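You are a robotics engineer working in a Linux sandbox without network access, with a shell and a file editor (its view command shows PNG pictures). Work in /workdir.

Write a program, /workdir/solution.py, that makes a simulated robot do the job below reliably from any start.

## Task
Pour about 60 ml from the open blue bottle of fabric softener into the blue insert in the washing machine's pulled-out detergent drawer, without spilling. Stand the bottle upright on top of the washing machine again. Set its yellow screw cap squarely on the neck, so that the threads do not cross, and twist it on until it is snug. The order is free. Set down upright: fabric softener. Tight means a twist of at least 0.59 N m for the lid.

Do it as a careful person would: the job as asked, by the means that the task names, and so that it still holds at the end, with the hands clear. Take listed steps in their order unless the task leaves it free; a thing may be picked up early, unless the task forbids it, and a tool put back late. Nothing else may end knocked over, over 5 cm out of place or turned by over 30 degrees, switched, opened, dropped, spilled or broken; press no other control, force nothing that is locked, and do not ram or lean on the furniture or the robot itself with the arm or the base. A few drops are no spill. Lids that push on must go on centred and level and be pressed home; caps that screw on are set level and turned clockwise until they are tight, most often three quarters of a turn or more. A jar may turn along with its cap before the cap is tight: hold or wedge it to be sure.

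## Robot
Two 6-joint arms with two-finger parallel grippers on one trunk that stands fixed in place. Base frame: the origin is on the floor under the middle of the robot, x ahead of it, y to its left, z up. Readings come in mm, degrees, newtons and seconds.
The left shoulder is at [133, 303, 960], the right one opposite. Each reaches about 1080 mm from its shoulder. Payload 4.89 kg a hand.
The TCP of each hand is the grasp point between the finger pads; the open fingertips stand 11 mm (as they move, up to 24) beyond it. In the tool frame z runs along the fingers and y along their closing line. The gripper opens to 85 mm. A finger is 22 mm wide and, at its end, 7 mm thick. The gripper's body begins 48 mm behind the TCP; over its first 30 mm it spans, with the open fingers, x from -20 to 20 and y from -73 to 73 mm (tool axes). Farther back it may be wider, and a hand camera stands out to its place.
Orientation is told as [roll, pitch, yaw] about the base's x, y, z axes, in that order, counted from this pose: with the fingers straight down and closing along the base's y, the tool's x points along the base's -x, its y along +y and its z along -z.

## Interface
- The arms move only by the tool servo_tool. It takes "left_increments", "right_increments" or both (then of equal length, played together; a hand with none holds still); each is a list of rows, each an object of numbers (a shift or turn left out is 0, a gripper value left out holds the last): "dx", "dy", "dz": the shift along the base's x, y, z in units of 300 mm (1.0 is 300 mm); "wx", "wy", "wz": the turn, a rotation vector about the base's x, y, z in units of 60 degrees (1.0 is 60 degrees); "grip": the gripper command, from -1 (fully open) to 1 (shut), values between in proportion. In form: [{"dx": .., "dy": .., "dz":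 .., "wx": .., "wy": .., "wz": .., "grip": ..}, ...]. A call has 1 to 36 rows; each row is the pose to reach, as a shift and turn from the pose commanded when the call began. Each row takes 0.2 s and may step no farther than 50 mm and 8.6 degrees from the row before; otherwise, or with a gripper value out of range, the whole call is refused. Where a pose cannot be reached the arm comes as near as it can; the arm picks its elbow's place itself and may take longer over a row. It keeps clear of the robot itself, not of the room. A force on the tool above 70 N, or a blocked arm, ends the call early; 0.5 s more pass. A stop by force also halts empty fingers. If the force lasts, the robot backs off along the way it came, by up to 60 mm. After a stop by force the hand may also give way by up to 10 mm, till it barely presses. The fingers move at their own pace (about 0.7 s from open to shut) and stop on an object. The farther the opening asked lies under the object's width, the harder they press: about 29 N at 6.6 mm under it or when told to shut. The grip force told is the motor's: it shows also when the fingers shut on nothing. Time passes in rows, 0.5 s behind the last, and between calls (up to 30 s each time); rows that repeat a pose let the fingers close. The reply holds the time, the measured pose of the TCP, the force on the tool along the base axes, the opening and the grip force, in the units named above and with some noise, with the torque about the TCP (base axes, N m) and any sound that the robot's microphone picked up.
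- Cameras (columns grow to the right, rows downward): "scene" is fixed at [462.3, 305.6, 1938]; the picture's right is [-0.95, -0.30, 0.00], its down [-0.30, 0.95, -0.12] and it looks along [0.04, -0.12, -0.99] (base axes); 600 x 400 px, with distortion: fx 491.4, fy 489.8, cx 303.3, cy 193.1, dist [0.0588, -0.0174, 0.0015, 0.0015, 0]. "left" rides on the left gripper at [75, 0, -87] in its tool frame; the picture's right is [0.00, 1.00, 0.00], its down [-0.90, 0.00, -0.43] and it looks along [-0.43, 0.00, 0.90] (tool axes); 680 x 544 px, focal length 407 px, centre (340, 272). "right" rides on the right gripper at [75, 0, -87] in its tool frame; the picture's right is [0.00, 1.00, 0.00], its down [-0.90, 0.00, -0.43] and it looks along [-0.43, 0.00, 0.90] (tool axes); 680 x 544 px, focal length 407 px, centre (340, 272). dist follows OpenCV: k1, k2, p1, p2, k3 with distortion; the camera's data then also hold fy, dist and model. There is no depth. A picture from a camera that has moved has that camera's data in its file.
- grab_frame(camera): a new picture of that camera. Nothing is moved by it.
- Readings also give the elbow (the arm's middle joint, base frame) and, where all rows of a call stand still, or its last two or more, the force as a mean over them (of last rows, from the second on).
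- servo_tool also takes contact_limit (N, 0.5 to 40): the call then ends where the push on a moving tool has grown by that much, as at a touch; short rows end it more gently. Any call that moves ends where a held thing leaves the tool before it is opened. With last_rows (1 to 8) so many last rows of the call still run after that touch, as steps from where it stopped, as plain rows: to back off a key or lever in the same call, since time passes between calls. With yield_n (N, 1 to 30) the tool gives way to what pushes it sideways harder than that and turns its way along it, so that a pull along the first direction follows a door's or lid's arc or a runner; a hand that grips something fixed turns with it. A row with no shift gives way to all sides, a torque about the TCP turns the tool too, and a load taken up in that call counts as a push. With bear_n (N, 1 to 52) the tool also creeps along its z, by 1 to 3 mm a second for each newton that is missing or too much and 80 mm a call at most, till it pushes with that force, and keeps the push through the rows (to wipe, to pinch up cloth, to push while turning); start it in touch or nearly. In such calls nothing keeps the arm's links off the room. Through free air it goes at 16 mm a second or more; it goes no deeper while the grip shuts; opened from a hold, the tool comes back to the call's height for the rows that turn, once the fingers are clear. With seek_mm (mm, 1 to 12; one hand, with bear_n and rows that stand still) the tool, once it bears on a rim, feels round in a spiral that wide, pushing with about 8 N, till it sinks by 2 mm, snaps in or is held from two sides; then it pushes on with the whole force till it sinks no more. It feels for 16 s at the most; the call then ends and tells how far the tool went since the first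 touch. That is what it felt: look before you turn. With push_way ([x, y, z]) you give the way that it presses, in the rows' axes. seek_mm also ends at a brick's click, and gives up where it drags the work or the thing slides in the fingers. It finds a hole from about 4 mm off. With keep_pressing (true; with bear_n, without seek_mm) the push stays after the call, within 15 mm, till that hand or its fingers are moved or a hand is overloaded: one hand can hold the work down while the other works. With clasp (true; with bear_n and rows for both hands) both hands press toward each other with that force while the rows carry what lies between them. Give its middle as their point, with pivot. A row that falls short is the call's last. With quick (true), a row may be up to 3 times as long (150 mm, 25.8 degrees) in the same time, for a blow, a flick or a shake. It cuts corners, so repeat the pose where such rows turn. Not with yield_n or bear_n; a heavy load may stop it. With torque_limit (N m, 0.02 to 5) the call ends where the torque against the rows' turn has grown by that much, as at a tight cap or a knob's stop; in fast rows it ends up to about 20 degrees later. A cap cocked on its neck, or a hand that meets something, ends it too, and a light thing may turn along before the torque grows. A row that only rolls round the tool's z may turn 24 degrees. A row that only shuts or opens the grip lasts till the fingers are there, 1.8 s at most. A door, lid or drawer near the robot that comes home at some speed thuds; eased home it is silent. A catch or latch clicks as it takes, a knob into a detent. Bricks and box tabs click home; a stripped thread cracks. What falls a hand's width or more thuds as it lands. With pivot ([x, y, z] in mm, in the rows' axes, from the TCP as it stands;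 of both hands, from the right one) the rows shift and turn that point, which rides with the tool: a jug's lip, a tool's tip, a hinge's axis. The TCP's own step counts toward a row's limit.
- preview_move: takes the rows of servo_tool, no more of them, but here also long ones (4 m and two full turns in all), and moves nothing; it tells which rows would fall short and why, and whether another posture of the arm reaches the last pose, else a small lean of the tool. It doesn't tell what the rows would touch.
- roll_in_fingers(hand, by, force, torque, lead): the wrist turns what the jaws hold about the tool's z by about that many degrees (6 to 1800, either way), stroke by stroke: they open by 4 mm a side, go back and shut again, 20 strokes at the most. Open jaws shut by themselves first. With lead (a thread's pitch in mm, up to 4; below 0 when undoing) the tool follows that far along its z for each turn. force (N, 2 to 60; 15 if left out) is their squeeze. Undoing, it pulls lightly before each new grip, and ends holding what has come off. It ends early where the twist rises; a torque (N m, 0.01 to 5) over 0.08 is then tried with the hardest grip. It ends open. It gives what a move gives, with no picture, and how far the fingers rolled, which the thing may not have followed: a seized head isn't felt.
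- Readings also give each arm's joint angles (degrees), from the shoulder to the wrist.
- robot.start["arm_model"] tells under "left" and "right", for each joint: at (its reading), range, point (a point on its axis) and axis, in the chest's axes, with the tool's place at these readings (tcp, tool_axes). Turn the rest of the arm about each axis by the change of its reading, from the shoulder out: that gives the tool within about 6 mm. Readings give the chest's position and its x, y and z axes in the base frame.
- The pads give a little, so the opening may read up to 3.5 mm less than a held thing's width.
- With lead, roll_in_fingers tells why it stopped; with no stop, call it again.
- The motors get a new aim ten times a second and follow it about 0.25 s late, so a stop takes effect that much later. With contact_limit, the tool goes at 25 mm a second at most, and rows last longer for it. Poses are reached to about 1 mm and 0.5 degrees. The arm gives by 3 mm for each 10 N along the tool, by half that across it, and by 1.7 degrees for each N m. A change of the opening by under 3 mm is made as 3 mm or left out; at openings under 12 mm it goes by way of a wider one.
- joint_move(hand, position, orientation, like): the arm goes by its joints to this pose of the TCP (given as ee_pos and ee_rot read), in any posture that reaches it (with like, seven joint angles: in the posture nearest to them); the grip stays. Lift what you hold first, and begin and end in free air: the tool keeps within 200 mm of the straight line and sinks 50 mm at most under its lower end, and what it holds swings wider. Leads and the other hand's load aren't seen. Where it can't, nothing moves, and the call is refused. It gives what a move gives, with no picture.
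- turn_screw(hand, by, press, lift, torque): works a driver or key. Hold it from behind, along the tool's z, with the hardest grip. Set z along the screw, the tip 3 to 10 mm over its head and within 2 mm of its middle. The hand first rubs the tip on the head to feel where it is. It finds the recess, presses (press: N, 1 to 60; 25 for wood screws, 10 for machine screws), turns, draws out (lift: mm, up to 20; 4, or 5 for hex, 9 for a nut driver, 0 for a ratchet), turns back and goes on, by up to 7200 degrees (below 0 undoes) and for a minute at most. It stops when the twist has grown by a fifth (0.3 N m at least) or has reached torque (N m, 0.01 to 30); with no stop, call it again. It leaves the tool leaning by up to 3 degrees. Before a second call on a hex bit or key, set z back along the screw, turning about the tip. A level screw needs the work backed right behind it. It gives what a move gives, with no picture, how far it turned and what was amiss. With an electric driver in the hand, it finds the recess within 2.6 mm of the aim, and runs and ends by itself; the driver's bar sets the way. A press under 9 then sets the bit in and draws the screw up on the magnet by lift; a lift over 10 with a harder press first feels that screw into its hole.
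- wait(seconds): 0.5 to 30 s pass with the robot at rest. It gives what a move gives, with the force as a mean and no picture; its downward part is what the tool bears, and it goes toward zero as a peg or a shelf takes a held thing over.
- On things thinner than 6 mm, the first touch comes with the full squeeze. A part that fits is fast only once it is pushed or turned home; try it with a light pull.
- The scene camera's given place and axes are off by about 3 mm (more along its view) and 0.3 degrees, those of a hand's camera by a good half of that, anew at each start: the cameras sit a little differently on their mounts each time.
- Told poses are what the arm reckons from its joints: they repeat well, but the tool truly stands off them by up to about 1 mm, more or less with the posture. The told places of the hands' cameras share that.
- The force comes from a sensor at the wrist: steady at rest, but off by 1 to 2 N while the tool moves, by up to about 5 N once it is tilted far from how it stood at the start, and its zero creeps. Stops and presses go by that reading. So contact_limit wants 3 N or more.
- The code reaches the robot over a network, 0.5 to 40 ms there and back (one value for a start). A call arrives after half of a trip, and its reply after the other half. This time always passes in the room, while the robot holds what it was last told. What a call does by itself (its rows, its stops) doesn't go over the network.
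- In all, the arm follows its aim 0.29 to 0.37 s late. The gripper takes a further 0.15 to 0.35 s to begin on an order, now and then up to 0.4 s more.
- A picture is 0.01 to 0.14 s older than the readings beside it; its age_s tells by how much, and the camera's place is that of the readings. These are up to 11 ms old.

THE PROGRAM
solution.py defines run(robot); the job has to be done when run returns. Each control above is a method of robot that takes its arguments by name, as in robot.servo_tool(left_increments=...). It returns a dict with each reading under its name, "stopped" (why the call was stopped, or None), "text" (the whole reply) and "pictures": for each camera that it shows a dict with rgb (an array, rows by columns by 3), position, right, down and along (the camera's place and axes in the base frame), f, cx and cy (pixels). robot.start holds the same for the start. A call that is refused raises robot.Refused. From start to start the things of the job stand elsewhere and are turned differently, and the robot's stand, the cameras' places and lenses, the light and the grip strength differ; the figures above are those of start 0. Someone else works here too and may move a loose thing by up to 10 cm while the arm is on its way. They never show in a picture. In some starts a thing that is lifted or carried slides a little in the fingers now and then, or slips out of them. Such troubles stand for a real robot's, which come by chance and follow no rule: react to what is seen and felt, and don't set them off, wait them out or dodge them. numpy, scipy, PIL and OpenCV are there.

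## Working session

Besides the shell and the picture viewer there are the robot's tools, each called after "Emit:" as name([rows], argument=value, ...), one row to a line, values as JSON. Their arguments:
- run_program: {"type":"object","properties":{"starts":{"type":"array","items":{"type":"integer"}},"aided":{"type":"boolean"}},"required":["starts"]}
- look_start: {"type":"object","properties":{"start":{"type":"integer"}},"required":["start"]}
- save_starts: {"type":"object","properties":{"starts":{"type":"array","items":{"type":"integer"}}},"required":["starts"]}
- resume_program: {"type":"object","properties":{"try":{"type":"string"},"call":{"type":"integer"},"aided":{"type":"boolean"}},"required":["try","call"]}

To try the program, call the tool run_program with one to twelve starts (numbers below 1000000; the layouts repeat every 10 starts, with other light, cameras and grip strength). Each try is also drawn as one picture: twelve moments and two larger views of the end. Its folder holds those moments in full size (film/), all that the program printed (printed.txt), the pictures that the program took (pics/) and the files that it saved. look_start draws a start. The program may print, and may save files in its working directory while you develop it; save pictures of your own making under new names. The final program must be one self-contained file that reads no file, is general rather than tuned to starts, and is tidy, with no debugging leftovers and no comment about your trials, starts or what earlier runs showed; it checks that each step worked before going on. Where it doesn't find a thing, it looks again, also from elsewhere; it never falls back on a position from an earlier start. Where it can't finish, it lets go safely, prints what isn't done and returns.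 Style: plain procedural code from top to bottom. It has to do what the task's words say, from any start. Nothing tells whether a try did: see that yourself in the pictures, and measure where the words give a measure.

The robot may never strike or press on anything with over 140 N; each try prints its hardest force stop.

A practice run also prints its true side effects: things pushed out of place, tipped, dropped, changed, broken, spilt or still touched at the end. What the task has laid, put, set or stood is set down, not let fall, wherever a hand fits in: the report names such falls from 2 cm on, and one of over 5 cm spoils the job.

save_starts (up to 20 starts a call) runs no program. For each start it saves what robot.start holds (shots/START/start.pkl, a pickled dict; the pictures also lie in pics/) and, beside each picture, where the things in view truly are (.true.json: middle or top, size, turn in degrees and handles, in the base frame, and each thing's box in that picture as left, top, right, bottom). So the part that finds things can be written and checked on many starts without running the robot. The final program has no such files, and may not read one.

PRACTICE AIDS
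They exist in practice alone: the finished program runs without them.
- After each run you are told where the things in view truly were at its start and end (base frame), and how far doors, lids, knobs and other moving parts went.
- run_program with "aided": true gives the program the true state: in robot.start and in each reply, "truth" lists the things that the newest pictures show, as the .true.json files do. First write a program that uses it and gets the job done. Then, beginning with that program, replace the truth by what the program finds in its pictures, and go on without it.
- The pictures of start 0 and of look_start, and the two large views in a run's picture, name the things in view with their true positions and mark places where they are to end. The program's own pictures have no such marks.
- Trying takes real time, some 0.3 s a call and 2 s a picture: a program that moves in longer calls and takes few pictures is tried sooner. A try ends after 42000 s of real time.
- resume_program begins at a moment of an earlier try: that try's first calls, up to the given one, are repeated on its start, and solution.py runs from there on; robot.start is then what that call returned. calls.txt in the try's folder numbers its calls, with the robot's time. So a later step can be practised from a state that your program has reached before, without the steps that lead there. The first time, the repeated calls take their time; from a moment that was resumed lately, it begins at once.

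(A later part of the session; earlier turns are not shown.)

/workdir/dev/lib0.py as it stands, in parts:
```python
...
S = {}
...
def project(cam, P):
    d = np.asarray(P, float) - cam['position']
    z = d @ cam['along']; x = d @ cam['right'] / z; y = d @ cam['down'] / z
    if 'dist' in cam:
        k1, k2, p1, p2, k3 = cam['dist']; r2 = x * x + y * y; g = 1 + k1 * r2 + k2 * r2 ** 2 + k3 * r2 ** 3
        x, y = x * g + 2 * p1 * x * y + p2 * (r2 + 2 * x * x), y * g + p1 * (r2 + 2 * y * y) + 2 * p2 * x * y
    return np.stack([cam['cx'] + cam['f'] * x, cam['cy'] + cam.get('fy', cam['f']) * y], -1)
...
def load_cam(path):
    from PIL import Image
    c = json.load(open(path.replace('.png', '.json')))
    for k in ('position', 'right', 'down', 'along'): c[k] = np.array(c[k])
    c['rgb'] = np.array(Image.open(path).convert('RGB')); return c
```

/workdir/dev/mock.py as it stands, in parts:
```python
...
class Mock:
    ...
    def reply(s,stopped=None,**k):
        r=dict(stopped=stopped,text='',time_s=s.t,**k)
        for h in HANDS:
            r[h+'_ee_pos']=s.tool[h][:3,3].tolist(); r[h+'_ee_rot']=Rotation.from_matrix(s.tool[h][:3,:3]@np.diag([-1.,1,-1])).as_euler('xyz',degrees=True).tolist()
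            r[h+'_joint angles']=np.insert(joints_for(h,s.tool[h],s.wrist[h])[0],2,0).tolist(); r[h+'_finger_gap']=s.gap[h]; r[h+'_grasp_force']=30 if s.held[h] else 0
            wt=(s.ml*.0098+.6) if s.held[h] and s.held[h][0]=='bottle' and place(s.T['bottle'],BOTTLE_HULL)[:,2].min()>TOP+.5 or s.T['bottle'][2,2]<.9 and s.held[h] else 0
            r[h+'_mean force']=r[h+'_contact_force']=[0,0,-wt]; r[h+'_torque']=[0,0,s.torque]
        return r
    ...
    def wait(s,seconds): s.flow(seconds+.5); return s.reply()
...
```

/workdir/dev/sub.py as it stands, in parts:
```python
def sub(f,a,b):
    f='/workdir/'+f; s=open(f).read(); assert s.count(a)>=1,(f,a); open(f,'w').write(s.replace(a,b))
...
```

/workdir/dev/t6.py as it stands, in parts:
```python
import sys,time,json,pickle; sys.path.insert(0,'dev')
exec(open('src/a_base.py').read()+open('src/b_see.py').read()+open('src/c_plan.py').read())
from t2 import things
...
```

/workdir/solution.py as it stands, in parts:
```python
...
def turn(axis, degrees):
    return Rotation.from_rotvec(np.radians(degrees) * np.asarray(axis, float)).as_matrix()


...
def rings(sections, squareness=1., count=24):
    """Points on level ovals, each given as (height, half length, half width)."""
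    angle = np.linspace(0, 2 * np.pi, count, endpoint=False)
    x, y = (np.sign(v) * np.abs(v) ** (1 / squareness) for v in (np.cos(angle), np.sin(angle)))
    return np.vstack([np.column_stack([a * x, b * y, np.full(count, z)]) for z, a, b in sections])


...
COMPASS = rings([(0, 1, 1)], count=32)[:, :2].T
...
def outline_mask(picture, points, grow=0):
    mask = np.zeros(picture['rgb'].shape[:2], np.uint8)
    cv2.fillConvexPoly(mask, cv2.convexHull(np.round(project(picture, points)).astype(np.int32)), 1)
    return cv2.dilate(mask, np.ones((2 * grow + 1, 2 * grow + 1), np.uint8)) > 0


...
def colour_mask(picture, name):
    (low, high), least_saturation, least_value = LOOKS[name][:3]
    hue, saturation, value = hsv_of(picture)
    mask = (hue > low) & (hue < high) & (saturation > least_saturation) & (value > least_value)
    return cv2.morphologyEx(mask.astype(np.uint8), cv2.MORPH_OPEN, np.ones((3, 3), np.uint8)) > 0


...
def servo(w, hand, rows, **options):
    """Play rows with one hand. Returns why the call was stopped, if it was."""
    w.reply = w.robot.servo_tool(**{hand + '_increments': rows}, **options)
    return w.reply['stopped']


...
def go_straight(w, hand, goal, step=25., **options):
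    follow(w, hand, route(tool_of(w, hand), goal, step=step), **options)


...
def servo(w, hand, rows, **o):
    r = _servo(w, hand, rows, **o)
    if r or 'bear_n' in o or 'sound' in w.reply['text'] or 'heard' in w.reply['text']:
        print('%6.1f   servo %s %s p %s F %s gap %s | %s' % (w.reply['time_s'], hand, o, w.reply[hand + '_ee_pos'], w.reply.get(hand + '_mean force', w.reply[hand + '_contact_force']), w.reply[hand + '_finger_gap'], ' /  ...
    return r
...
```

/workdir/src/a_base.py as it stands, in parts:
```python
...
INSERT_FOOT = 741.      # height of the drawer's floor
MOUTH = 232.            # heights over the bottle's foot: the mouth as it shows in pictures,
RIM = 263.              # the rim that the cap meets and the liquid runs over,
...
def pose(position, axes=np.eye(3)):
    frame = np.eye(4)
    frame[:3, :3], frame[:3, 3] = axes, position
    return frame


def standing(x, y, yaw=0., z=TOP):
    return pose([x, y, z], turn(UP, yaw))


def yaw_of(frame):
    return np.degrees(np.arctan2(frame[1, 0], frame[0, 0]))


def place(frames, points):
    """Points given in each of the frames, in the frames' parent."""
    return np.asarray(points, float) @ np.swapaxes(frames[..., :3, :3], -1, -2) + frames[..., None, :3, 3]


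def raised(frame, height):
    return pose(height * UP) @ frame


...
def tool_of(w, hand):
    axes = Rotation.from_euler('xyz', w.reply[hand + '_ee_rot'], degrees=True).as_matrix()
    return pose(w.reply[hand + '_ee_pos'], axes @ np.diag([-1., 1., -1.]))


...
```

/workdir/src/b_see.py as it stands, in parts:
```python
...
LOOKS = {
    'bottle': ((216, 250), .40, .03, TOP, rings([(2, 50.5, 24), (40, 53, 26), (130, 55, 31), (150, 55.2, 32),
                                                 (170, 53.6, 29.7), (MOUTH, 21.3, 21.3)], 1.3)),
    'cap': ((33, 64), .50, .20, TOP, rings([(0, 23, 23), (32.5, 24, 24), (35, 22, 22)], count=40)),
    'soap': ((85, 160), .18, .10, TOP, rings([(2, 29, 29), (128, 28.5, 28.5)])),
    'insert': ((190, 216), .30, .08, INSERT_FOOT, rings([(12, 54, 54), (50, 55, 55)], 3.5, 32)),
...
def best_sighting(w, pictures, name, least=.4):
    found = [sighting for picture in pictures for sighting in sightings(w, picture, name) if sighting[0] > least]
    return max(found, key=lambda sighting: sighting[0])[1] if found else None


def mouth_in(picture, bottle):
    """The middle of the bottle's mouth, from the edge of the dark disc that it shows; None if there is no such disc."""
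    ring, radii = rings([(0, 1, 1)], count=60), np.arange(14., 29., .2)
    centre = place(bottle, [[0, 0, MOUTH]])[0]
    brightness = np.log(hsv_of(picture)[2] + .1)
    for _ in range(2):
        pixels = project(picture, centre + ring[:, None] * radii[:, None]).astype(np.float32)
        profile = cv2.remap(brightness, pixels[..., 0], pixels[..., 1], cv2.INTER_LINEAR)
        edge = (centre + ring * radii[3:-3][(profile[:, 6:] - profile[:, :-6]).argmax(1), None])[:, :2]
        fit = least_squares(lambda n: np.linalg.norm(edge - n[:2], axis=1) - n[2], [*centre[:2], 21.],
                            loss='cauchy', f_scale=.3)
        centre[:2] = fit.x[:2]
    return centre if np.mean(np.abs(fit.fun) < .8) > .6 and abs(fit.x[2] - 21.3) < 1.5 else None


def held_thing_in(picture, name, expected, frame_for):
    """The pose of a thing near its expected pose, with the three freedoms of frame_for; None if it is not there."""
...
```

View /tmp/m.png

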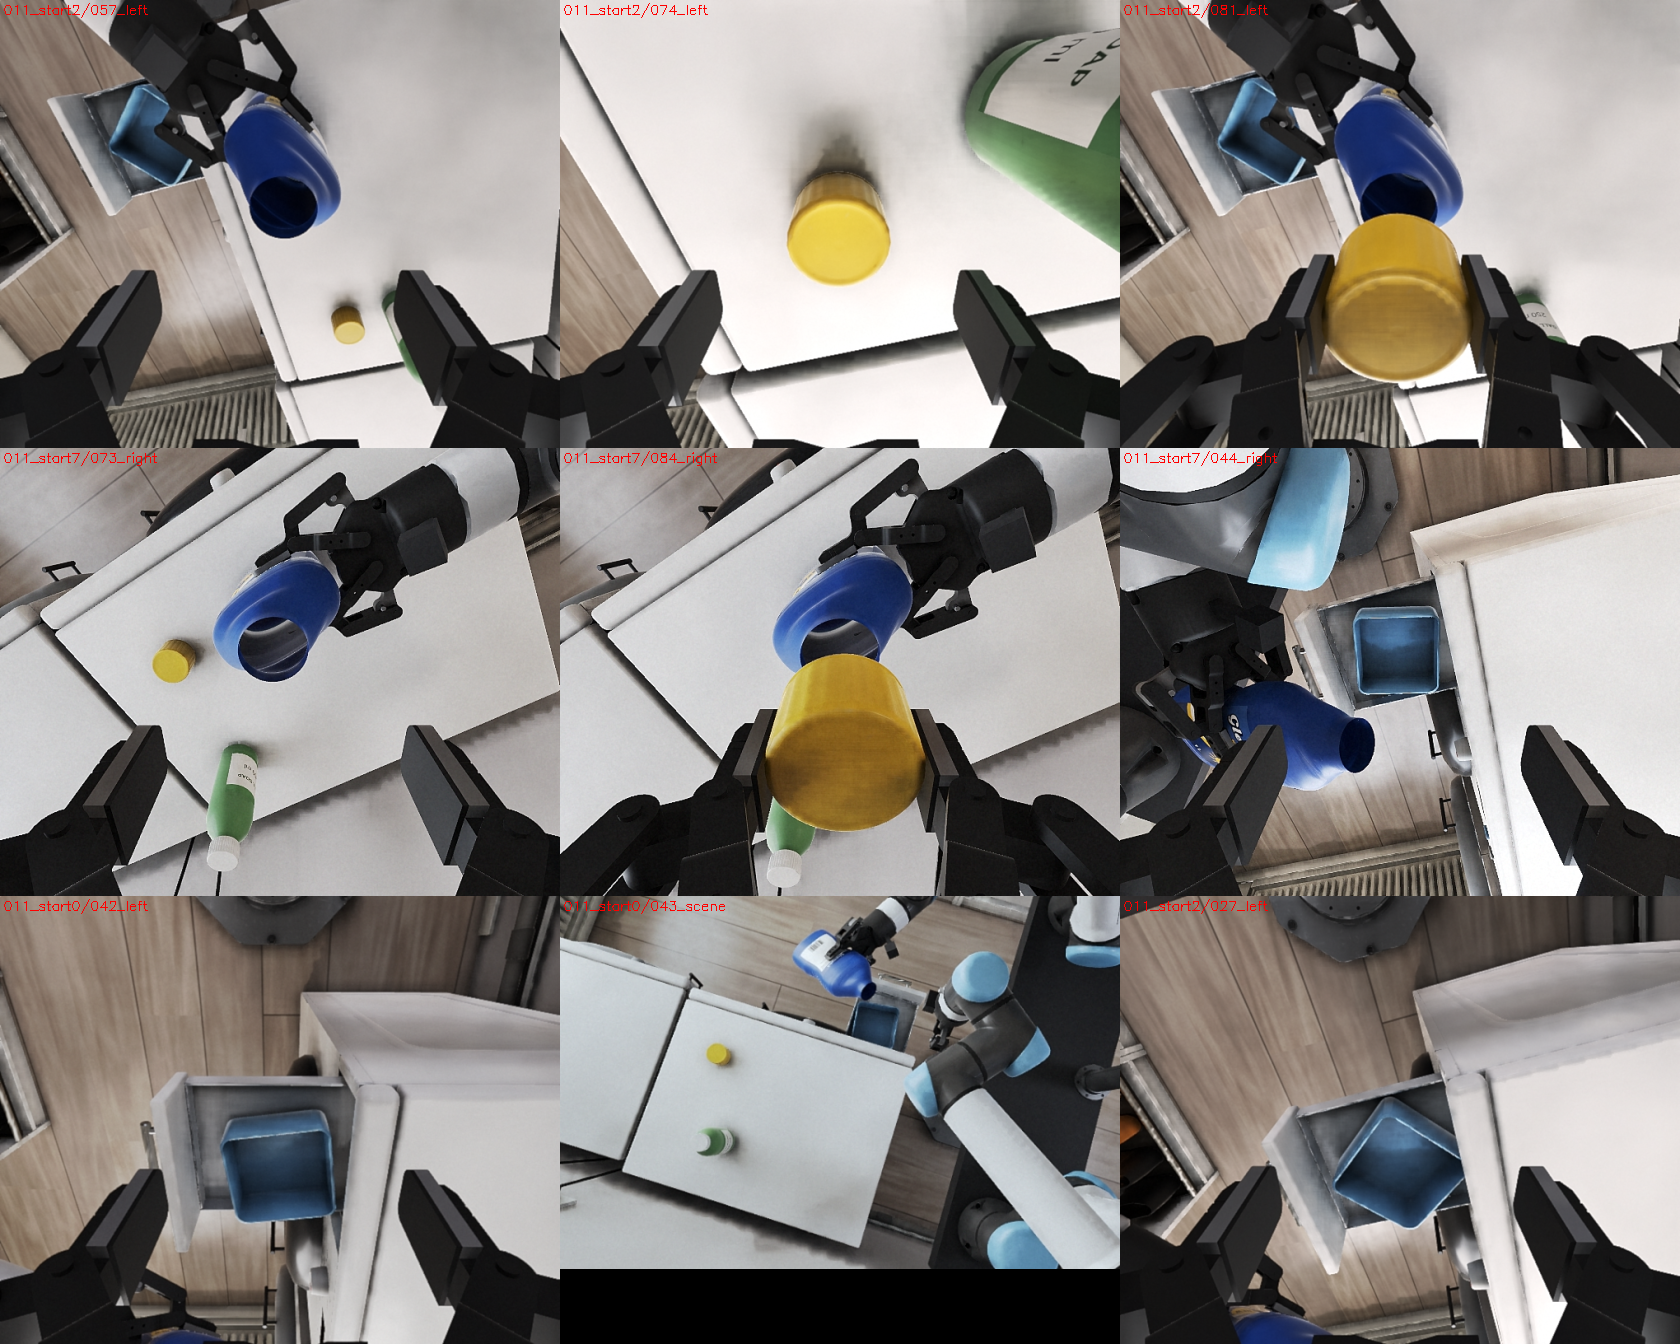

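```bash
cd /workdir && python - <<'E'
import json,glob
for f in ['shots/0/pics/000_scene.true.json']:
    for t in json.load(open(f)): print(t)
E
cat > dev/t10.py <<'E'
import sys; sys.path.insert(0,'dev'); sys.path.insert(0,'.')
from lib0 import load_cam
import solution as S, numpy as np, cv2
from scipy.optimize import least_squares
np.set_printoptions(precision=2, suppress=True, linewidth=200)
data={0:[('075_left',(800,220,868)),('077_left',(800,220,868)),('084_left',(484,204,1162))],
7:[('075_right',(721,-198,868)),('077_right',(721,-198,868)),('084_right',(587,-91,1162)),('091_right',(595,-93,1143))],
2:[('060_left',(800,220,868)),('062_left',(800,220,868)),('072_left',(821,207,868)),('074_left',(821,207,868)),('081_left',(489,194,1161)),('088_left',(492,192,1146)),('095_left',(492,193,1147))]}
obs=[]
for k,(s,l) in enumerate(data.items()):
    for n,p in l:
        c=load_cam(f'runs/011_start{s}/pics/{n}.png')
        m=S.colour_mask(c,'cap')&S.outline_mask(c,np.array(p)+S.rings([(-18,26,26),(18,26,26)]),25)
        hull=cv2.convexHull(np.argwhere(m)[:,::-1].astype(np.int32))[:,0]
        obs.append((k,c,np.array(p,float),(hull@S.COMPASS).max(0)+.5,n))
def res(x,show=False):
    r0,r1,h1,r2,h2=x[:5]; out=[]
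    shape=S.rings([(0,r0,r0),(h1,r1,r1),(h2,r2,r2)],count=60)
    for i,(k,c,p,reach,n) in enumerate(obs):
        e=x[5+6*k:11+6*k]; C=np.array([c['right'],c['down'],c['along']]).T
        R=C@S.turn(e[3:],1); c2=dict(c,position=c['position']+C@e[:3],right=R[:,0],down=R[:,1],along=R[:,2])
        d=x[23+3*i:26+3*i]
        r=(S.project(c2,p+d-[0,0,18]+shape)@S.COMPASS).max(0)-reach
        if show: print(k,n,d,np.abs(r).max())
        out+=[r,d/np.array([.6,.6,.6 if p[2]>900 else .1])]
    for k in range(3): out.append(x[5+6*k:11+6*k]/[1.5,1.5,1.5,.2,.2,.2])
    return np.concatenate(out)
x0=np.r_[24,25,33,23,36,np.zeros(18+3*len(obs))]
f=least_squares(res,x0,loss='soft_l1'); print(f.x[:5]); print(f.x[5:23].reshape(3,6)); res(f.x,True)
E
python dev/t10.py
```

```text
time_s
things
[22.05 23.34 31.71 22.93 35.55]
[[-0.98  2.07  4.23  0.15 -0.14 -0.05]
 [-1.96  1.61  4.03  1.01  0.03  0.09]
 [-0.08  7.03  4.32  1.04  0.36  0.12]]
0 075_left [ 1.24 -0.02 -0.01] 4.327943608693715
0 077_left [-0.17 -0.11  0.01] 4.4650389810744855
0 084_left [-1.54  0.57 -0.09] 7.949209271670128
1 075_right [ 0.81  0.64 -0.04] 8.442400162473746
1 077_right [0.42 0.36 0.01] 9.685247725678565
1 084_right [-1.47 -0.34  0.52] 3.6045485180419803
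1 091_right [-2.02 -0.4   0.78] 3.359972216465138
2 060_left [-1.56 -0.49  0.03] 1.9828066246572575
2 062_left [-0.55  0.17  0.07] 2.6316403329014406
2 072_left [ 0.9   0.15 -0.03] 4.901959171649441
2 074_left [-0.17 -0.09 -0.06] 6.499974514367665
2 081_left [-0.3  -0.08  0.07] 8.798187763440296
2 088_left [-1.08 -0.11  0.15] 9.840575219299637
2 095_left [-0.99 -0.42 -0.85] 4.123344639859283
```

```bash
cd /workdir && python - <<'E'
import json,glob
for t in json.load(open('shots/0/pics/000_scene.true.json'))['things']: print(t)
E
cat >> dev/t10.py <<'E'
from PIL import Image
ims=[]
for k,c,p,reach,n in [obs[i] for i in (1,2,4,5,10,11)]:
    m=S.colour_mask(c,'cap'); im=c['rgb'].copy()
    cs,_=cv2.findContours(m.astype(np.uint8),cv2.RETR_EXTERNAL,cv2.CHAIN_APPROX_NONE); cv2.drawContours(im,cs,-1,(255,0,0),1)
    for z in (-18,18):
        uv=S.project(c,p+S.rings([(z,24.75,24.75)],count=60)); cv2.polylines(im,[np.round(uv).astype(np.int32)],True,(0,255,0),1)
    ims.append(cv2.resize(im[180:480,190:490],None,fx=2,fy=2))
Image.fromarray(np.vstack([np.hstack(ims[:3]),np.hstack(ims[3:])])).save('/tmp/m.png')
E
python dev/t10.py >/dev/null
```

```text
{'name': 'fabric softener', 'centre': [456.0, 386.0, 981.0], 'size': [112.0, 66.0, 263.0], 'yaw': -44.0, 'tilt': 0, 'foot_top_z': [850.0, 1113.0], 'box': [271, 265, 317, 326]}
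{'name': 'detergent insert', 'centre': [467.0, 19.0, 766.0], 'size': [110.0, 110.0, 50.0], 'yaw': -173.0, 'tilt': 0, 'foot_top_z': [741.0, 791.0], 'box': [312, 113, 363, 164]}
{'name': 'washing machine top', 'top': [640.0, 310.0, 850.0], 'size': [360.0, 520.0], 'yaw': -90.0}
{'name': 'gall soap bottle cap', 'centre': [727.0, 410.0, 1019.0], 'size': [35.0, 35.0, 20.0], 'yaw': -90.0, 'tilt': 0, 'foot_top_z': [1009.0, 1029.0], 'box': [139, 254, 161, 274]}
```

View /tmp/m.png

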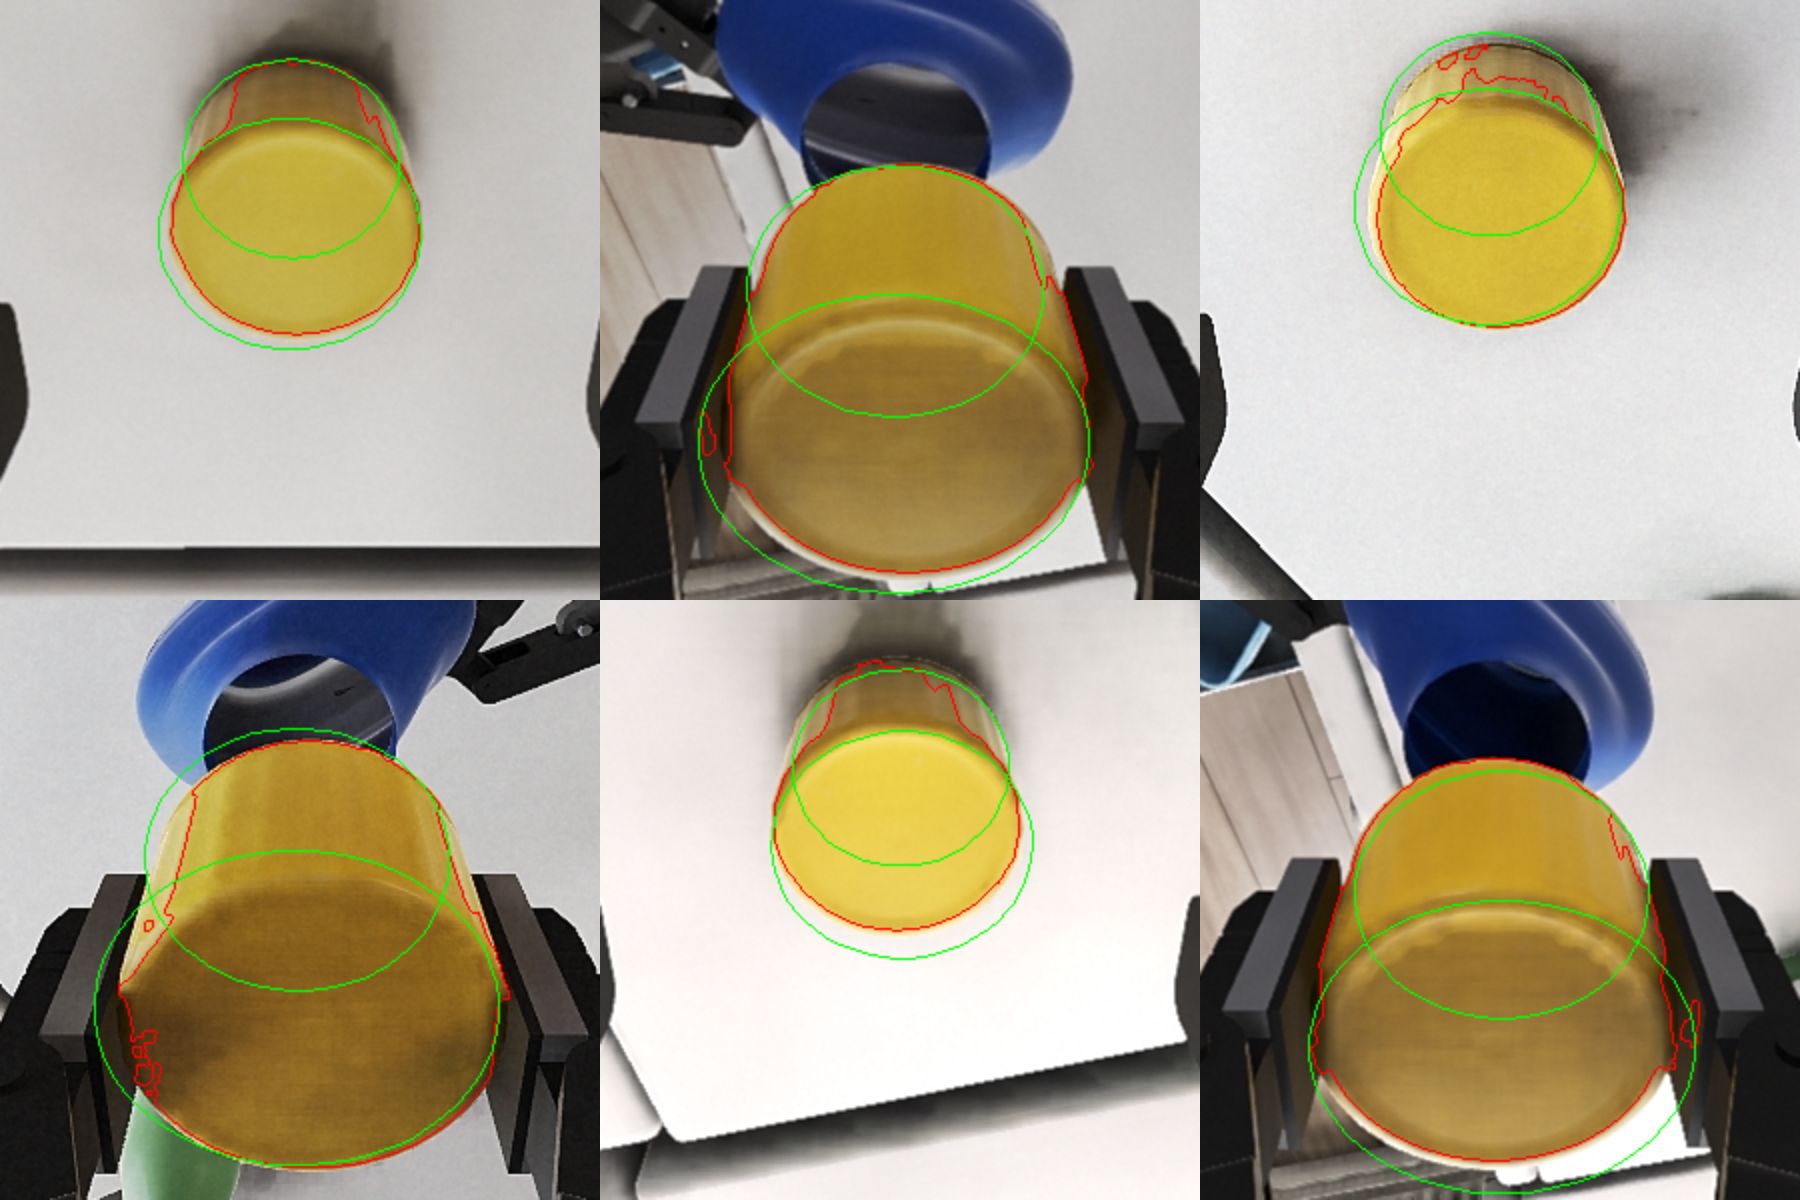

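```bash
cd /workdir && cat > dev/t10.py <<'E'
import sys; sys.path.insert(0,'dev'); sys.path.insert(0,'.')
from lib0 import load_cam
import solution as S, numpy as np, cv2
from scipy.optimize import least_squares
np.set_printoptions(precision=2, suppress=True, linewidth=200)
data={0:[('075_left',(800,220,868)),('077_left',(800,220,868)),('084_left',(484,204,1162))],
7:[('075_right',(721,-198,868)),('077_right',(721,-198,868)),('084_right',(587,-91,1162)),('091_right',(595,-93,1143))],
2:[('060_left',(800,220,868)),('062_left',(800,220,868)),('072_left',(821,207,868)),('074_left',(821,207,868)),('081_left',(489,194,1161)),('088_left',(492,192,1146)),('095_left',(492,193,1147))]}
obs=[]
for k,(s,l) in enumerate(data.items()):
    for n,p in l:
        c=load_cam(f'runs/011_start{s}/pics/{n}.png')
        m=S.colour_mask(c,'cap')&S.outline_mask(c,np.array(p)+S.rings([(-18,26,26),(18,26,26)]),25)
        hull=cv2.convexHull(np.argwhere(m)[:,::-1].astype(np.int32))[:,0]
        wt=(S.COMPASS[1]>.5)|(S.COMPASS[1]<-.8) if p[2]>900 else (S.COMPASS[1]>-.1)
        obs.append((k,c,np.array(p,float),(hull@S.COMPASS).max(0)+.5,n,wt))
def res(x,show=False):
    r0,r1,h1=x[:3]; out=[]
    shape=S.rings([(0,r0,r0),(h1,r1,r1)],count=90)
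    for i,(k,c,p,reach,n,wt) in enumerate(obs):
        e=x[5+6*k:11+6*k]; C=np.array([c['right'],c['down'],c['along']]).T
        R=C@S.turn(e[3:],1); c2=dict(c,position=c['position']+C@e[:3],right=R[:,0],down=R[:,1],along=R[:,2])
        d=x[23+3*i:26+3*i]
        r=wt*((S.project(c2,p+d-[0,0,18]+shape)@S.COMPASS).max(0)-reach)
        if show: print(k,n,d,np.round(r[wt],1))
        out+=[r,d/np.array([.5,.5,.5 if p[2]>900 else .3])]
    for k in range(3): out.append(x[5+6*k:11+6*k]/[1.7,1.7,2.5,.2,.2,.2])
    return np.concatenate(out)
x0=np.r_[24.5,24,33,23,36,np.zeros(18+3*len(obs))]
f=least_squares(res,x0,loss='soft_l1'); print(f.x[:3]); print(f.x[5:23].reshape(3,6)); res(f.x,True)
E
python dev/t10.py
```

```text
[24.19 23.51 35.55]
[[-1.33  0.99 -0.64 -0.04 -0.06 -0.01]
 [-1.89 -0.86  1.12  0.18 -0.05  0.01]
 [ 1.05  3.23 -0.71 -0.09 -0.07 -0.04]]
0 075_left [0.02 0.04 0.02] [ 0.1  0.2 -0.1 -0.3 -0.4 -0.2 -0.2  0.1  0.4  0.   0.   0.1  0.6  0.2 -0.4 -0.6 -0.1]
0 077_left [-0.13 -0.13  0.02] [ 0.5  0.1 -0.5 -0.6 -0.  -0.6  0.   0.2  0.1 -0.   0.1  0.1  0.6  0.7  0.  -1.4 -1.6]
0 084_left [ 0.09  0.16 -0.15] [-1.9  0.9  0.1 -0.4 -0.4 -0.2 -0.   0.7  1.7  2.2 -5.  -0.5 -0.9 -0.   0.7  0.5  0.2  0.4]
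1 075_right [ 0.16  0.1  -0.01] [ 0.2  0.1  0.2  0.1  0.7  0.1  0.1 -0.1  0.2 -0.5 -0.6 -0.6  0.3 -0.1  0.4  0.7  0.7]
1 077_right [ 0.37  0.22 -0.02] [ 0.   0.2  0.2  0.3  0.9  0.3  0.1 -0.1 -0.2 -0.6 -0.8 -0.5  0.  -0.3  0.6  1.3  1.7]
1 084_right [-0.06 -0.07 -0.04] [-0.1  0.2  0.2 -0.2 -0.4  0.6 -0.4 -0.4  0.2  1.  -0.6  0.3 -0.3 -0.1  0.3  0.1 -1.   0.4]
1 091_right [-0.57 -0.12  0.17] [-0.2  0.3  0.4 -0.1 -0.4  0.4 -0.5 -0.7 -0.2  0.7 -0.5  0.4 -0.5 -0.1  0.4 -0.2 -0.5 -0.9]
2 060_left [-0.42  0.34  0.01] [-0.2 -0.1  0.2  0.3 -0.   0.1  0.  -0.  -0.1 -0.3 -0.3 -0.1  0.2  0.   0.1  0.5  0.7]
2 062_left [-0.18  0.77  0.07] [ 0.4  0.1  0.  -0.2 -0.1 -0.3 -0.   0.   0.6 -0.4 -0.4 -0.2  0.1 -0.1  0.   0.3  1.3]
2 072_left [-0.13 -0.05  0.  ] [-0.2 -0.1 -0.1 -0.4 -0.1  0.2  0.3  0.1  0.  -0.1  0.1  0.1  0.4 -0.2 -0.4 -0.5  0.1]
2 074_left [-0.54  0.03 -0.05] [ 0.1 -0.3 -0.9 -0.1  0.4  0.5  0.3  0.  -0.1 -0.1  0.   0.3  0.4 -0.  -0.4 -0.9  0.1]
2 081_left [ 0.48 -0.21  0.15] [-6.1 -0.   1.   0.3 -0.  -0.2 -0.3  0.1  0.6  0.7 -2.7  0.3 -0.7 -0.1  0.7  0.   0.   0.8]
2 088_left [-0.26 -0.25  0.16] [-2.9  1.   0.6  0.1 -0.3 -0.4 -0.5 -0.   0.6  0.8 -2.8 -0.  -0.5  0.  -0.2  0.1  0.  -0. ]
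2 095_left [-0.48 -0.28 -0.37] [-4.4 -0.7  1.1  0.7  0.2  0.1 -0.   0.5  1.  -0.2 -3.5 -0.4 -0.1  0.   0.1  0.4  0.2  0.3]
```

```bash
cd /workdir && cat >> dev/t10.py <<'E'
print('----')
def corrected(k,c):
    e=f.x[5+6*k:11+6*k]; C=np.array([c['right'],c['down'],c['along']]).T
    R=C@S.turn(e[3:],1); return dict(c,position=c['position']+C@e[:3],right=R[:,0],down=R[:,1],along=R[:,2])
S.LOOKS['cap']=S.LOOKS['cap'][:4]+(S.rings([(0,24.2,24.2),(35.5,23.5,23.5)],count=60),)
from types import SimpleNamespace as NS
w=NS(machine=None,things={})
for i,(k,c,p,reach,n,wt) in enumerate(obs):
    c2=corrected(k,c); t=p+f.x[23+3*i:26+3*i]-[0,0,18]
    if p[2]>900: fr=S.held_thing_in(c2,'cap',S.pose(t+[2,-2,3]),S.pose)
    else: fr=S.best_sighting(w,[c2],'cap')
    print(k,n,fr[:3,3]-t)
for k,s,n,p,yaw in [(0,0,'003_left',(456,386),-44),(0,0,'005_left',(456,386),-44),(0,0,'016_left',(435,340),-120),(1,7,'003_right',(744,77),-115),(1,7,'005_right',(744,77),-115),(1,7,'018_right',(637,11),-49),(2,2,'003_left',(497,192),-97),(0,0,'073_left',(482,203),-122),(1,7,'073_right',(589,-91),-41),(2,2,'057_left',(485,198),-151)]:
    c2=corrected(k,load_cam(f'runs/011_start{s}/pics/{n}.png'))
    b=S.best_sighting(w,[c2],'bottle'); m=S.mouth_in(c2,b)
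    print(k,n,'bottle',b[:2,3]-p,(S.yaw_of(b)-yaw+90)%180-90,'mouth',None if m is None else m[:2]-p, 'cam',c2['position']-[*p,1082])
E
python dev/t10.py | sed -n '/----/,$p'
```

```text
----
0 075_left [ 0.39 -0.05 -0.02]
0 077_left [ 0.29  0.01 -0.02]
0 084_left [0.12 0.36 0.06]
1 075_right [0.24 0.09 0.01]
1 077_right [0.1  0.06 0.02]
1 084_right [ 0.01 -0.01  0.07]
1 091_right [0.   0.   0.08]
2 060_left [ 0.14  0.19 -0.01]
2 062_left [ 0.12  0.02 -0.07]
2 072_left [ 0.16 -0.06 -0.  ]
2 074_left [ 0.19 -0.02  0.05]
2 081_left [-0.07 -0.31  0.12]
2 088_left [-0.17 -0.22  0.22]
2 095_left [ 0.02 -0.1  -0.01]
0 003_left bottle [0.87 0.43] -0.5210400982276724 mouth [2.23 0.39] cam [-71.16 -23.22 234.8 ]
0 005_left bottle [1.94 0.76] -0.9845407129087675 mouth [2.71 0.53] cam [-72.26 -18.62 165.3 ]
0 016_left bottle [ 1.68 -0.3 ] 1.4351001371561551 mouth [1.98 0.19] cam [-69.06 -19.62 235.2 ]
1 003_right bottle [3.11 0.24] 2.581018709653506 mouth [3.62 1.03] cam [-126.69  -65.64  194.61]
1 005_right bottle [4.69 1.68] 4.207103810202057 mouth [4.19 1.73] cam [-98.09 -57.74 129.2 ]
1 018_right bottle [1.23 0.54] -1.2142388052272963 mouth [1.51 0.73] cam [-61.6  -34.48 233.23]
2 003_left bottle [ 1.93 -1.28] -1.3847041348977314 mouth [ 2.37 -0.89] cam [-69.21  14.95 235.53]
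0 073_left bottle [ 1.05 -1.38] 2.6244933892932636 mouth [ 2.12 -0.55] cam [-76.64  10.86 200.4 ]
1 073_right bottle [-0.22 -0.31] -0.5576052976022794 mouth [ 1.12 -1.04] cam [-75.5  -17.19 198.02]
2 057_left bottle [ 3.96 -3.89] 3.3314920509519084 mouth [ 5.4  -4.21] cam [-77.01  16.53 201.23]
```

```bash
cd /workdir && cat >> dev/t10.py <<'E'
print('++++')
B=[]
for k,s,n,p,yaw in [(0,0,'003_left',(456,386),-44),(0,0,'005_left',(456,386),-44),(0,0,'016_left',(435,340),-120),(1,7,'003_right',(744,77),-115),(1,7,'005_right',(744,77),-115),(1,7,'018_right',(637,11),-49),(2,2,'003_left',(497,192),-97)]:
    c2=corrected(k,load_cam(f'runs/011_start{s}/pics/{n}.png')); fr=S.standing(*p,yaw)
    m=S.colour_mask(c2,'bottle')&S.outline_mask(c2,S.place(fr,S.LOOKS['bottle'][4]),15)
    hull=cv2.convexHull(np.argwhere(m)[:,::-1].astype(np.int32))[:,0]
    B.append((c2,fr,(hull@S.COMPASS).max(0)+.5,m))
sec0=np.array([(2, 50.5, 24), (40, 53, 26), (130, 55, 31), (150, 55.2, 32),(170, 53.6, 29.7), (238, 20.8, 20.8)])
def shape_of(x):
    sec=sec0.copy(); sec[:5,1:]+=x[:10].reshape(5,2); sec[5]+= [x[10],x[11],x[11]]
    return sec,np.vstack([S.rings(sec[:5],1.3+x[12]/10),S.rings(sec[5:])])
def res2(x,show=False):
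    out=[x[:13]/2]
    for c,fr,reach,m in B:
        r=(S.project(c,S.place(fr,shape_of(x)[1]))@S.COMPASS).max(0)-reach
        if show: print(np.round(r).astype(int))
        out.append(r)
    return np.concatenate(out)
g=least_squares(res2,np.zeros(13),loss='cauchy'); print(shape_of(g.x)[0],1.3+g.x[12]/10); res2(g.x,True)
S.LOOKS['bottle']=S.LOOKS['bottle'][:4]+(shape_of(g.x)[1],); S.MOUTH=238.
ims=[]
for c,fr,reach,m in B:
    b=S.best_sighting(w,[c],'bottle'); mo=S.mouth_in(c,b)
    print(b[:2,3]-fr[:2,3],(S.yaw_of(b)-S.yaw_of(fr)+90)%180-90,None if mo is None else mo[:2]-fr[:2,3])
    im=c['rgb'].copy(); cs,_=cv2.findContours(m.astype(np.uint8),cv2.RETR_EXTERNAL,cv2.CHAIN_APPROX_NONE); cv2.drawContours(im,cs,-1,(255,0,0),1)
    cv2.polylines(im,[cv2.convexHull(np.round(S.project(c,S.place(fr,shape_of(g.x)[1]))).astype(np.int32))],True,(0,255,0),1)
    ims.append(im[20:420,140:540])
from PIL import Image
Image.fromarray(np.vstack([np.hstack(ims[:4]),np.hstack(ims[3:])])).save('/tmp/m.png')
E
python dev/t10.py | sed -n '/++++/,$p'
```

```text
++++
[[  2.    49.19  11.61]
 [ 40.    50.9   16.54]
 [130.    54.56  28.19]
 [150.    54.92  30.69]
 [170.    53.92  30.79]
 [237.05  21.79  21.79]] 1.3171114101560388
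[ 1  1  0  1  1  0  0  0  1  0  2  1  1  0  0  0  0  0  0  1  2  1 -1  1  2  1  0  0  0 -1  0  1]
[ 1  0  0  1  0  0  0  0  0  0  0  0  4  1  0  0  1  0  0  0  2  1  0 -3 -4 -5 -6 -4  0 -1  0  0]
[ 2  1  1  1  0  0  0 -1  1  0  0  0  0  0  0 -1  0  0  0  0  1  1  1  1  1  0 -1 -1 -1  0  0  1]
[ 1  0  1  0  1  0  0  0  1  0  0  0  0 -1 -1  0 -2 -3 -6 -4  0  1  0 -1 -1 -2 -3 -3 -2  2  0  0]
[ 1  0  0  1  1  0  0  0  0  0 -1 -1 -1 -1 -2 -2 -2 -3 -5 -7 -1  0  1  2  2  0 -2 -2 -2  1  0 -1]
[ 0  0 -1  0  0  0  1  0  1  0  0 -1 -1  0  0  0  0 -1 -1 -1 -1 -1 -1  0  2  1  1  0  0 -1 -1 -1]
[ 1  1  0  0 -1  0 -1 -1 -1 -1 -1 -2 -2 -1 -1 -1 -1 -1 -2 -1 -1  0  0  0  1  1  2  2  2  1  1  1]
[-0.03 -0.17] 0.41210840016238137 [ 0.37 -0.22]
[-0.03  0.02] 0.8855770511315768 [-0.02 -0.18]
[ 0.05 -0.14] -0.7992628465854636 [ 0.15 -0.33]
[-0.03 -0.53] -0.3797435094513162 [-0.41 -1.08]
[ 0.31 -0.52] 1.5881082182680188 [-0.55 -1.02]
[-0.03 -0.16] -1.2804138754934797 [-0.1 -0.2]
[ 0.33 -0.84] -0.9805986360183852 [ 0.54 -0.49]
```

View /tmp/m.png

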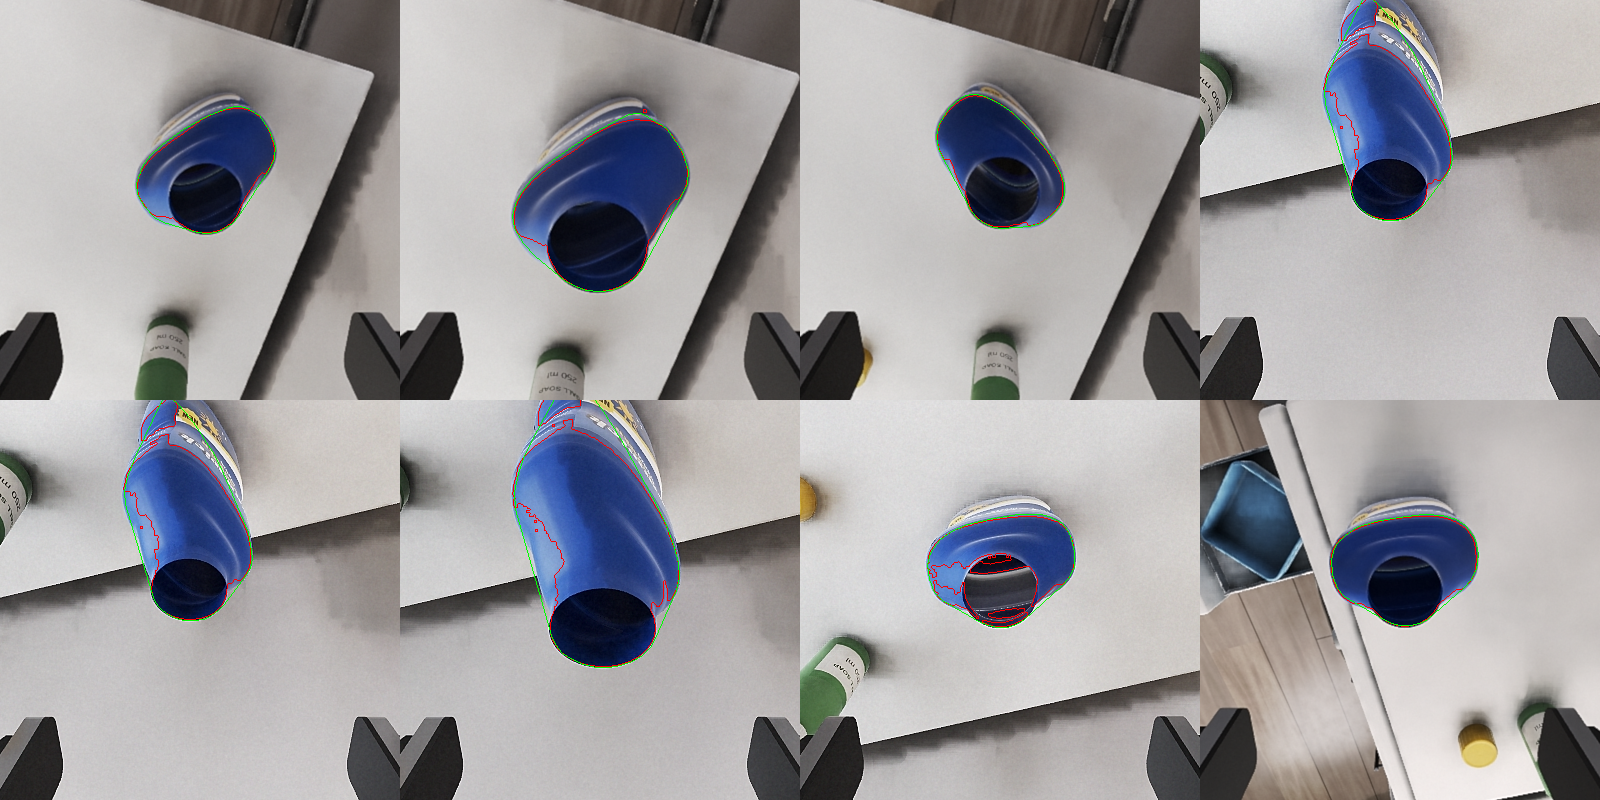

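```bash
cd /workdir && cat dev/sub.py && python - <<'E'
import sys; sys.path.insert(0,'dev')
from sub import *
sub('src/a_base.py','MOUTH = 232. ','MOUTH = 237. ')
sub('src/b_see.py',"""rings([(2, 50.5, 24), (40, 53, 26), (130, 55, 31), (150, 55.2, 32),
                                                 (170, 53.6, 29.7), (MOUTH, 21.3, 21.3)], 1.3)),""","""np.vstack([rings([(MOUTH, 21.8, 21.8)]), rings(
        [(2, 49.5, 19), (40, 51.5, 21), (130, 54.6, 28.5), (150, 55, 30.7), (170, 54, 30.8)], 1.3)])),""")
sub('src/b_see.py',"rings([(0, 23, 23), (32.5, 24, 24), (35, 22, 22)], count=40)","rings([(0, 24.2, 24.2), (35.5, 23.5, 23.5)], count=60)")
sub('src/b_see.py',"abs(fit.x[2] - 21.3) < 1.5","abs(fit.x[2] - 21.3) < 1.8")
E
cat > dev/x1.py <<'E'

def run(robot):
    w = SimpleNamespace(robot=robot, reply=robot.start, machine=None, things={}, capped=False)
    h = 'right'
    t0 = tool_of(w, h)
    def rd(tag, s=1.):
        w.reply = robot.wait(seconds=s); print(tag, w.reply['time_s'], w.reply[h + '_mean force'], w.reply[h + '_torque'], w.reply[h + '_ee_pos'], w.reply[h + '_finger_gap'])
    rd('standing')
    for z in (1, 2, 3, 5, 8, 25):
        go_straight(w, h, raised(t0, z)); rd('up %d' % z)
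    rd('again'); rd('again')
    for k in range(6):
        servo(w, h, [{'dz': 2 / 300}, {'dz': 0}]); rd('bob')
    for k in range(4):
        servo(w, h, [{'dz': .2 / 300}]); rd('tiny')
    for k in range(4):
        servo(w, h, [{}] * 3); print('   still rows', w.reply[h + '_mean force']); rd('none')
    for k in range(8):
        servo(w, h, [{'dz': 5 / 300 * (-1) ** k}]); rd('alt %d' % (-1) ** k)
    for k in range(4):
        servo(w, h, [{'dz': 3 / 300}, {}] + [{}] * 10); print('   move+still', w.reply[h + '_mean force']); rd('after')
    rd('long', 20); rd('again')
    servo(w, h, [{'grip': .9}]); rd('grip')
    servo(w, h, [{'grip': 1}]); rd('grip')
    servo(w, 'left', [{'dz': 10 / 300}]); rd('left moved')
    servo(w, 'left', [{'dz': -10 / 300}]); rd('left moved')
E
cat src/[a-g]_*.py dev/x1.py > solution.py
```

```text
def sub(f,a,b):
    f='/workdir/'+f; s=open(f).read(); assert s.count(a)>=1,(f,a); open(f,'w').write(s.replace(a,b))
def swap(f,name,new):
    import re
    f='/workdir/'+f; s=open(f).read(); a=s.index('def '+name+'('); m=re.search(r'\n\n\n(?=\S)|\n*\Z',s[a:]); open(f,'w').write(s[:a]+new.strip('\n')+s[a+m.start():])
```

Emit:
resume_program(try="011_start2", call=9)

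```text
start 2: the program ran to its end; ended at 149 s after 77 calls; force stops 0; side effects: fabric softener is still touched; picture: runs/012_start2/film.png
truly, at the start (base frame, mm): fabric softener middle [497.0, 192.0, 981.0], turned -97.0 degrees; detergent insert middle [455.0, 15.0, 766.0], turned 40.0 degrees; washing machine top top [640.0, 310.0, 850.0], turned -90.0 degrees
truly, at the end (base frame, mm): fabric softener middle [495.0, 193.0, 1009.0], turned -97.0 degrees; detergent insert middle [455.0, 15.0, 766.0], turned 40.0 degrees; washing machine top top [640.0, 310.0, 850.0], turned -90.0 degrees; washing machine programme dial middle [633.0, 68.0, 779.0], turned to 0.0 degrees (shut 0.0, open 300.0); washing machine detergent drawer middle [454.0, -33.0, 763.0], slid to 170.0 (shut 0.0, open 170.0); gall soap bottle cap middle [790.0, 309.0, 1019.0], turned -90.0 degrees; gall soap bottle middle [790.0, 309.0, 938.0], turned -90.0 degrees; lid middle [800.0, 220.0, 868.0], turned -90.0 degrees
truly, parts that move: washing machine detergent drawer slides from 0 (shut) to 170 (open) mm: 170 at the start, 170 to 170 on the way, 170 at the end; washing machine programme dial turns from 0 (shut) to 300 (open) degrees: 0 at the start, 0 to 0 on the way, 0 at the end; washing machine start key slides from 0 (shut) to 2 (open) mm: -0 at the start, -0 to -0 on the way, -0 at the end; washing machine power key slides from 0 (shut) to 2 (open) mm: -0 at the start, -0 to -0 on the way, -0 at the end
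34] [0.18, 0.01, -0.4] [493.3, 180.5, 986.8] 61.2
bob 59.4 [-2.51, -2.42, -5.12] [0.18, 0.02, -0.42] [493.3, 180.5, 987.0] 61.2
tiny 61.8 [-2.55, -2.39, -5.14] [0.17, 0.02, -0.42] [493.4, 180.5, 987.0] 61.2
tiny 64.2 [-2.56, -2.38, -5.12] [0.16, 0.03, -0.4] [493.4, 180.5, 987.0] 61.2
tiny 66.6 [-2.55, -2.36, -5.18] [0.13, 0.02, -0.39] [493.4, 180.5, 987.0] 61.2
tiny 69.0 [-2.56, -2.36, -5.12] [0.12, 0.02, -0.41] [493.4, 180.5, 987.3] 61.2
   still rows [-2.55, -2.39, -5.13]
none 71.8 [-2.53, -2.37, -5.16] [0.16, 0.02, -0.41] [493.4, 180.5, 987.3] 61.2
   still rows [-2.54, -2.36, -5.14]
none 74.6 [-2.52, -2.38, -5.17] [0.16, 0.02, -0.41] [493.4, 180.5, 987.3] 61.2
   still rows [-2.51, -2.39, -5.16]
none 77.4 [-2.5, -2.39, -5.18] [0.14, 0.02, -0.42] [493.4, 180.5, 987.3] 61.2
   still rows [-2.5, -2.38, -5.19]
none 80.2 [-2.48, -2.37, -5.2] [0.15, 0.02, -0.41] [493.4, 180.5, 987.3] 61.2
alt 1 82.6 [-2.47, -1.31, -4.69] [0.08, 0.05, -0.44] [493.3, 180.7, 992.6] 61.2
alt -1 85.0 [-2.18, -1.82, -5.07] [0.11, 0.02, -0.37] [493.1, 180.9, 987.7] 61.2
alt 1 87.4 [-2.28, -1.81, -4.76] [0.04, 0.04, -0.35] [493.3, 180.8, 992.6] 61.2
alt -1 89.8 [-1.97, -2.49, -4.79] [0.11, 0.03, -0.31] [493.2, 180.8, 987.9] 61.2
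alt 1 92.2 [-3.07, -1.97, -5.41] [0.19, 0.03, -0.47] [493.3, 180.7, 992.6] 61.2
alt -1 94.6 [-1.9, -2.24, -3.67] [-0.05, 0.07, -0.32] [493.4, 180.8, 988.0] 61.2
alt 1 97.0 [-2.68, -1.86, -4.92] [0.13, 0.02, -0.44] [493.4, 180.7, 992.3] 61.2
alt -1 99.4 [-2.11, -1.74, -5.08] [0.16, 0.03, -0.36] [493.7, 180.8, 987.8] 61.2
   move+still [-2.19, -1.76, -5.04]
after 104.0 [-2.22, -1.75, -4.98] [0.14, 0.04, -0.34] [493.7, 180.8, 988.1] 61.2
   move+still [-2.35, -1.53, -5.23]
after 108.6 [-2.38, -1.48, -5.21] [0.15, 0.04, -0.39] [493.8, 180.8, 988.1] 61.2
   move+still [-2.57, -1.97, -4.72]
after 113.2 [-2.61, -1.97, -4.72] [0.06, 0.04, -0.42] [493.0, 181.6, 988.0] 61.2
   move+still [-2.58, -2.06, -4.68]
after 117.8 [-2.63, -2.07, -4.65] [0.08, 0.03, -0.44] [493.1, 181.6, 988.1] 61.2
long 138.3 [-2.56, -2.1, -4.7] [0.09, 0.03, -0.41] [493.1, 181.6, 988.1] 61.2
again 139.8 [-2.55, -2.06, -4.77] [0.07, 0.04, -0.4] [493.1, 181.6, 988.1] 61.2
grip 142.2 [-2.57, -2.09, -4.76] [0.08, 0.04, -0.41] [493.1, 181.6, 988.1] 61.2
grip 144.6 [-2.58, -2.08, -4.75] [0.06, 0.04, -0.41] [493.1, 181.6, 988.1] 61.2
left moved 147.0 [-2.62, -2.05, -4.73] [0.07, 0.03, -0.43] [493.1, 181.6, 988.1] 61.2
left moved 149.4 [-2.64, -2.07, -4.77] [0.1, 0.04, -0.4] [493.1, 181.6, 988.1] 61.2
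```

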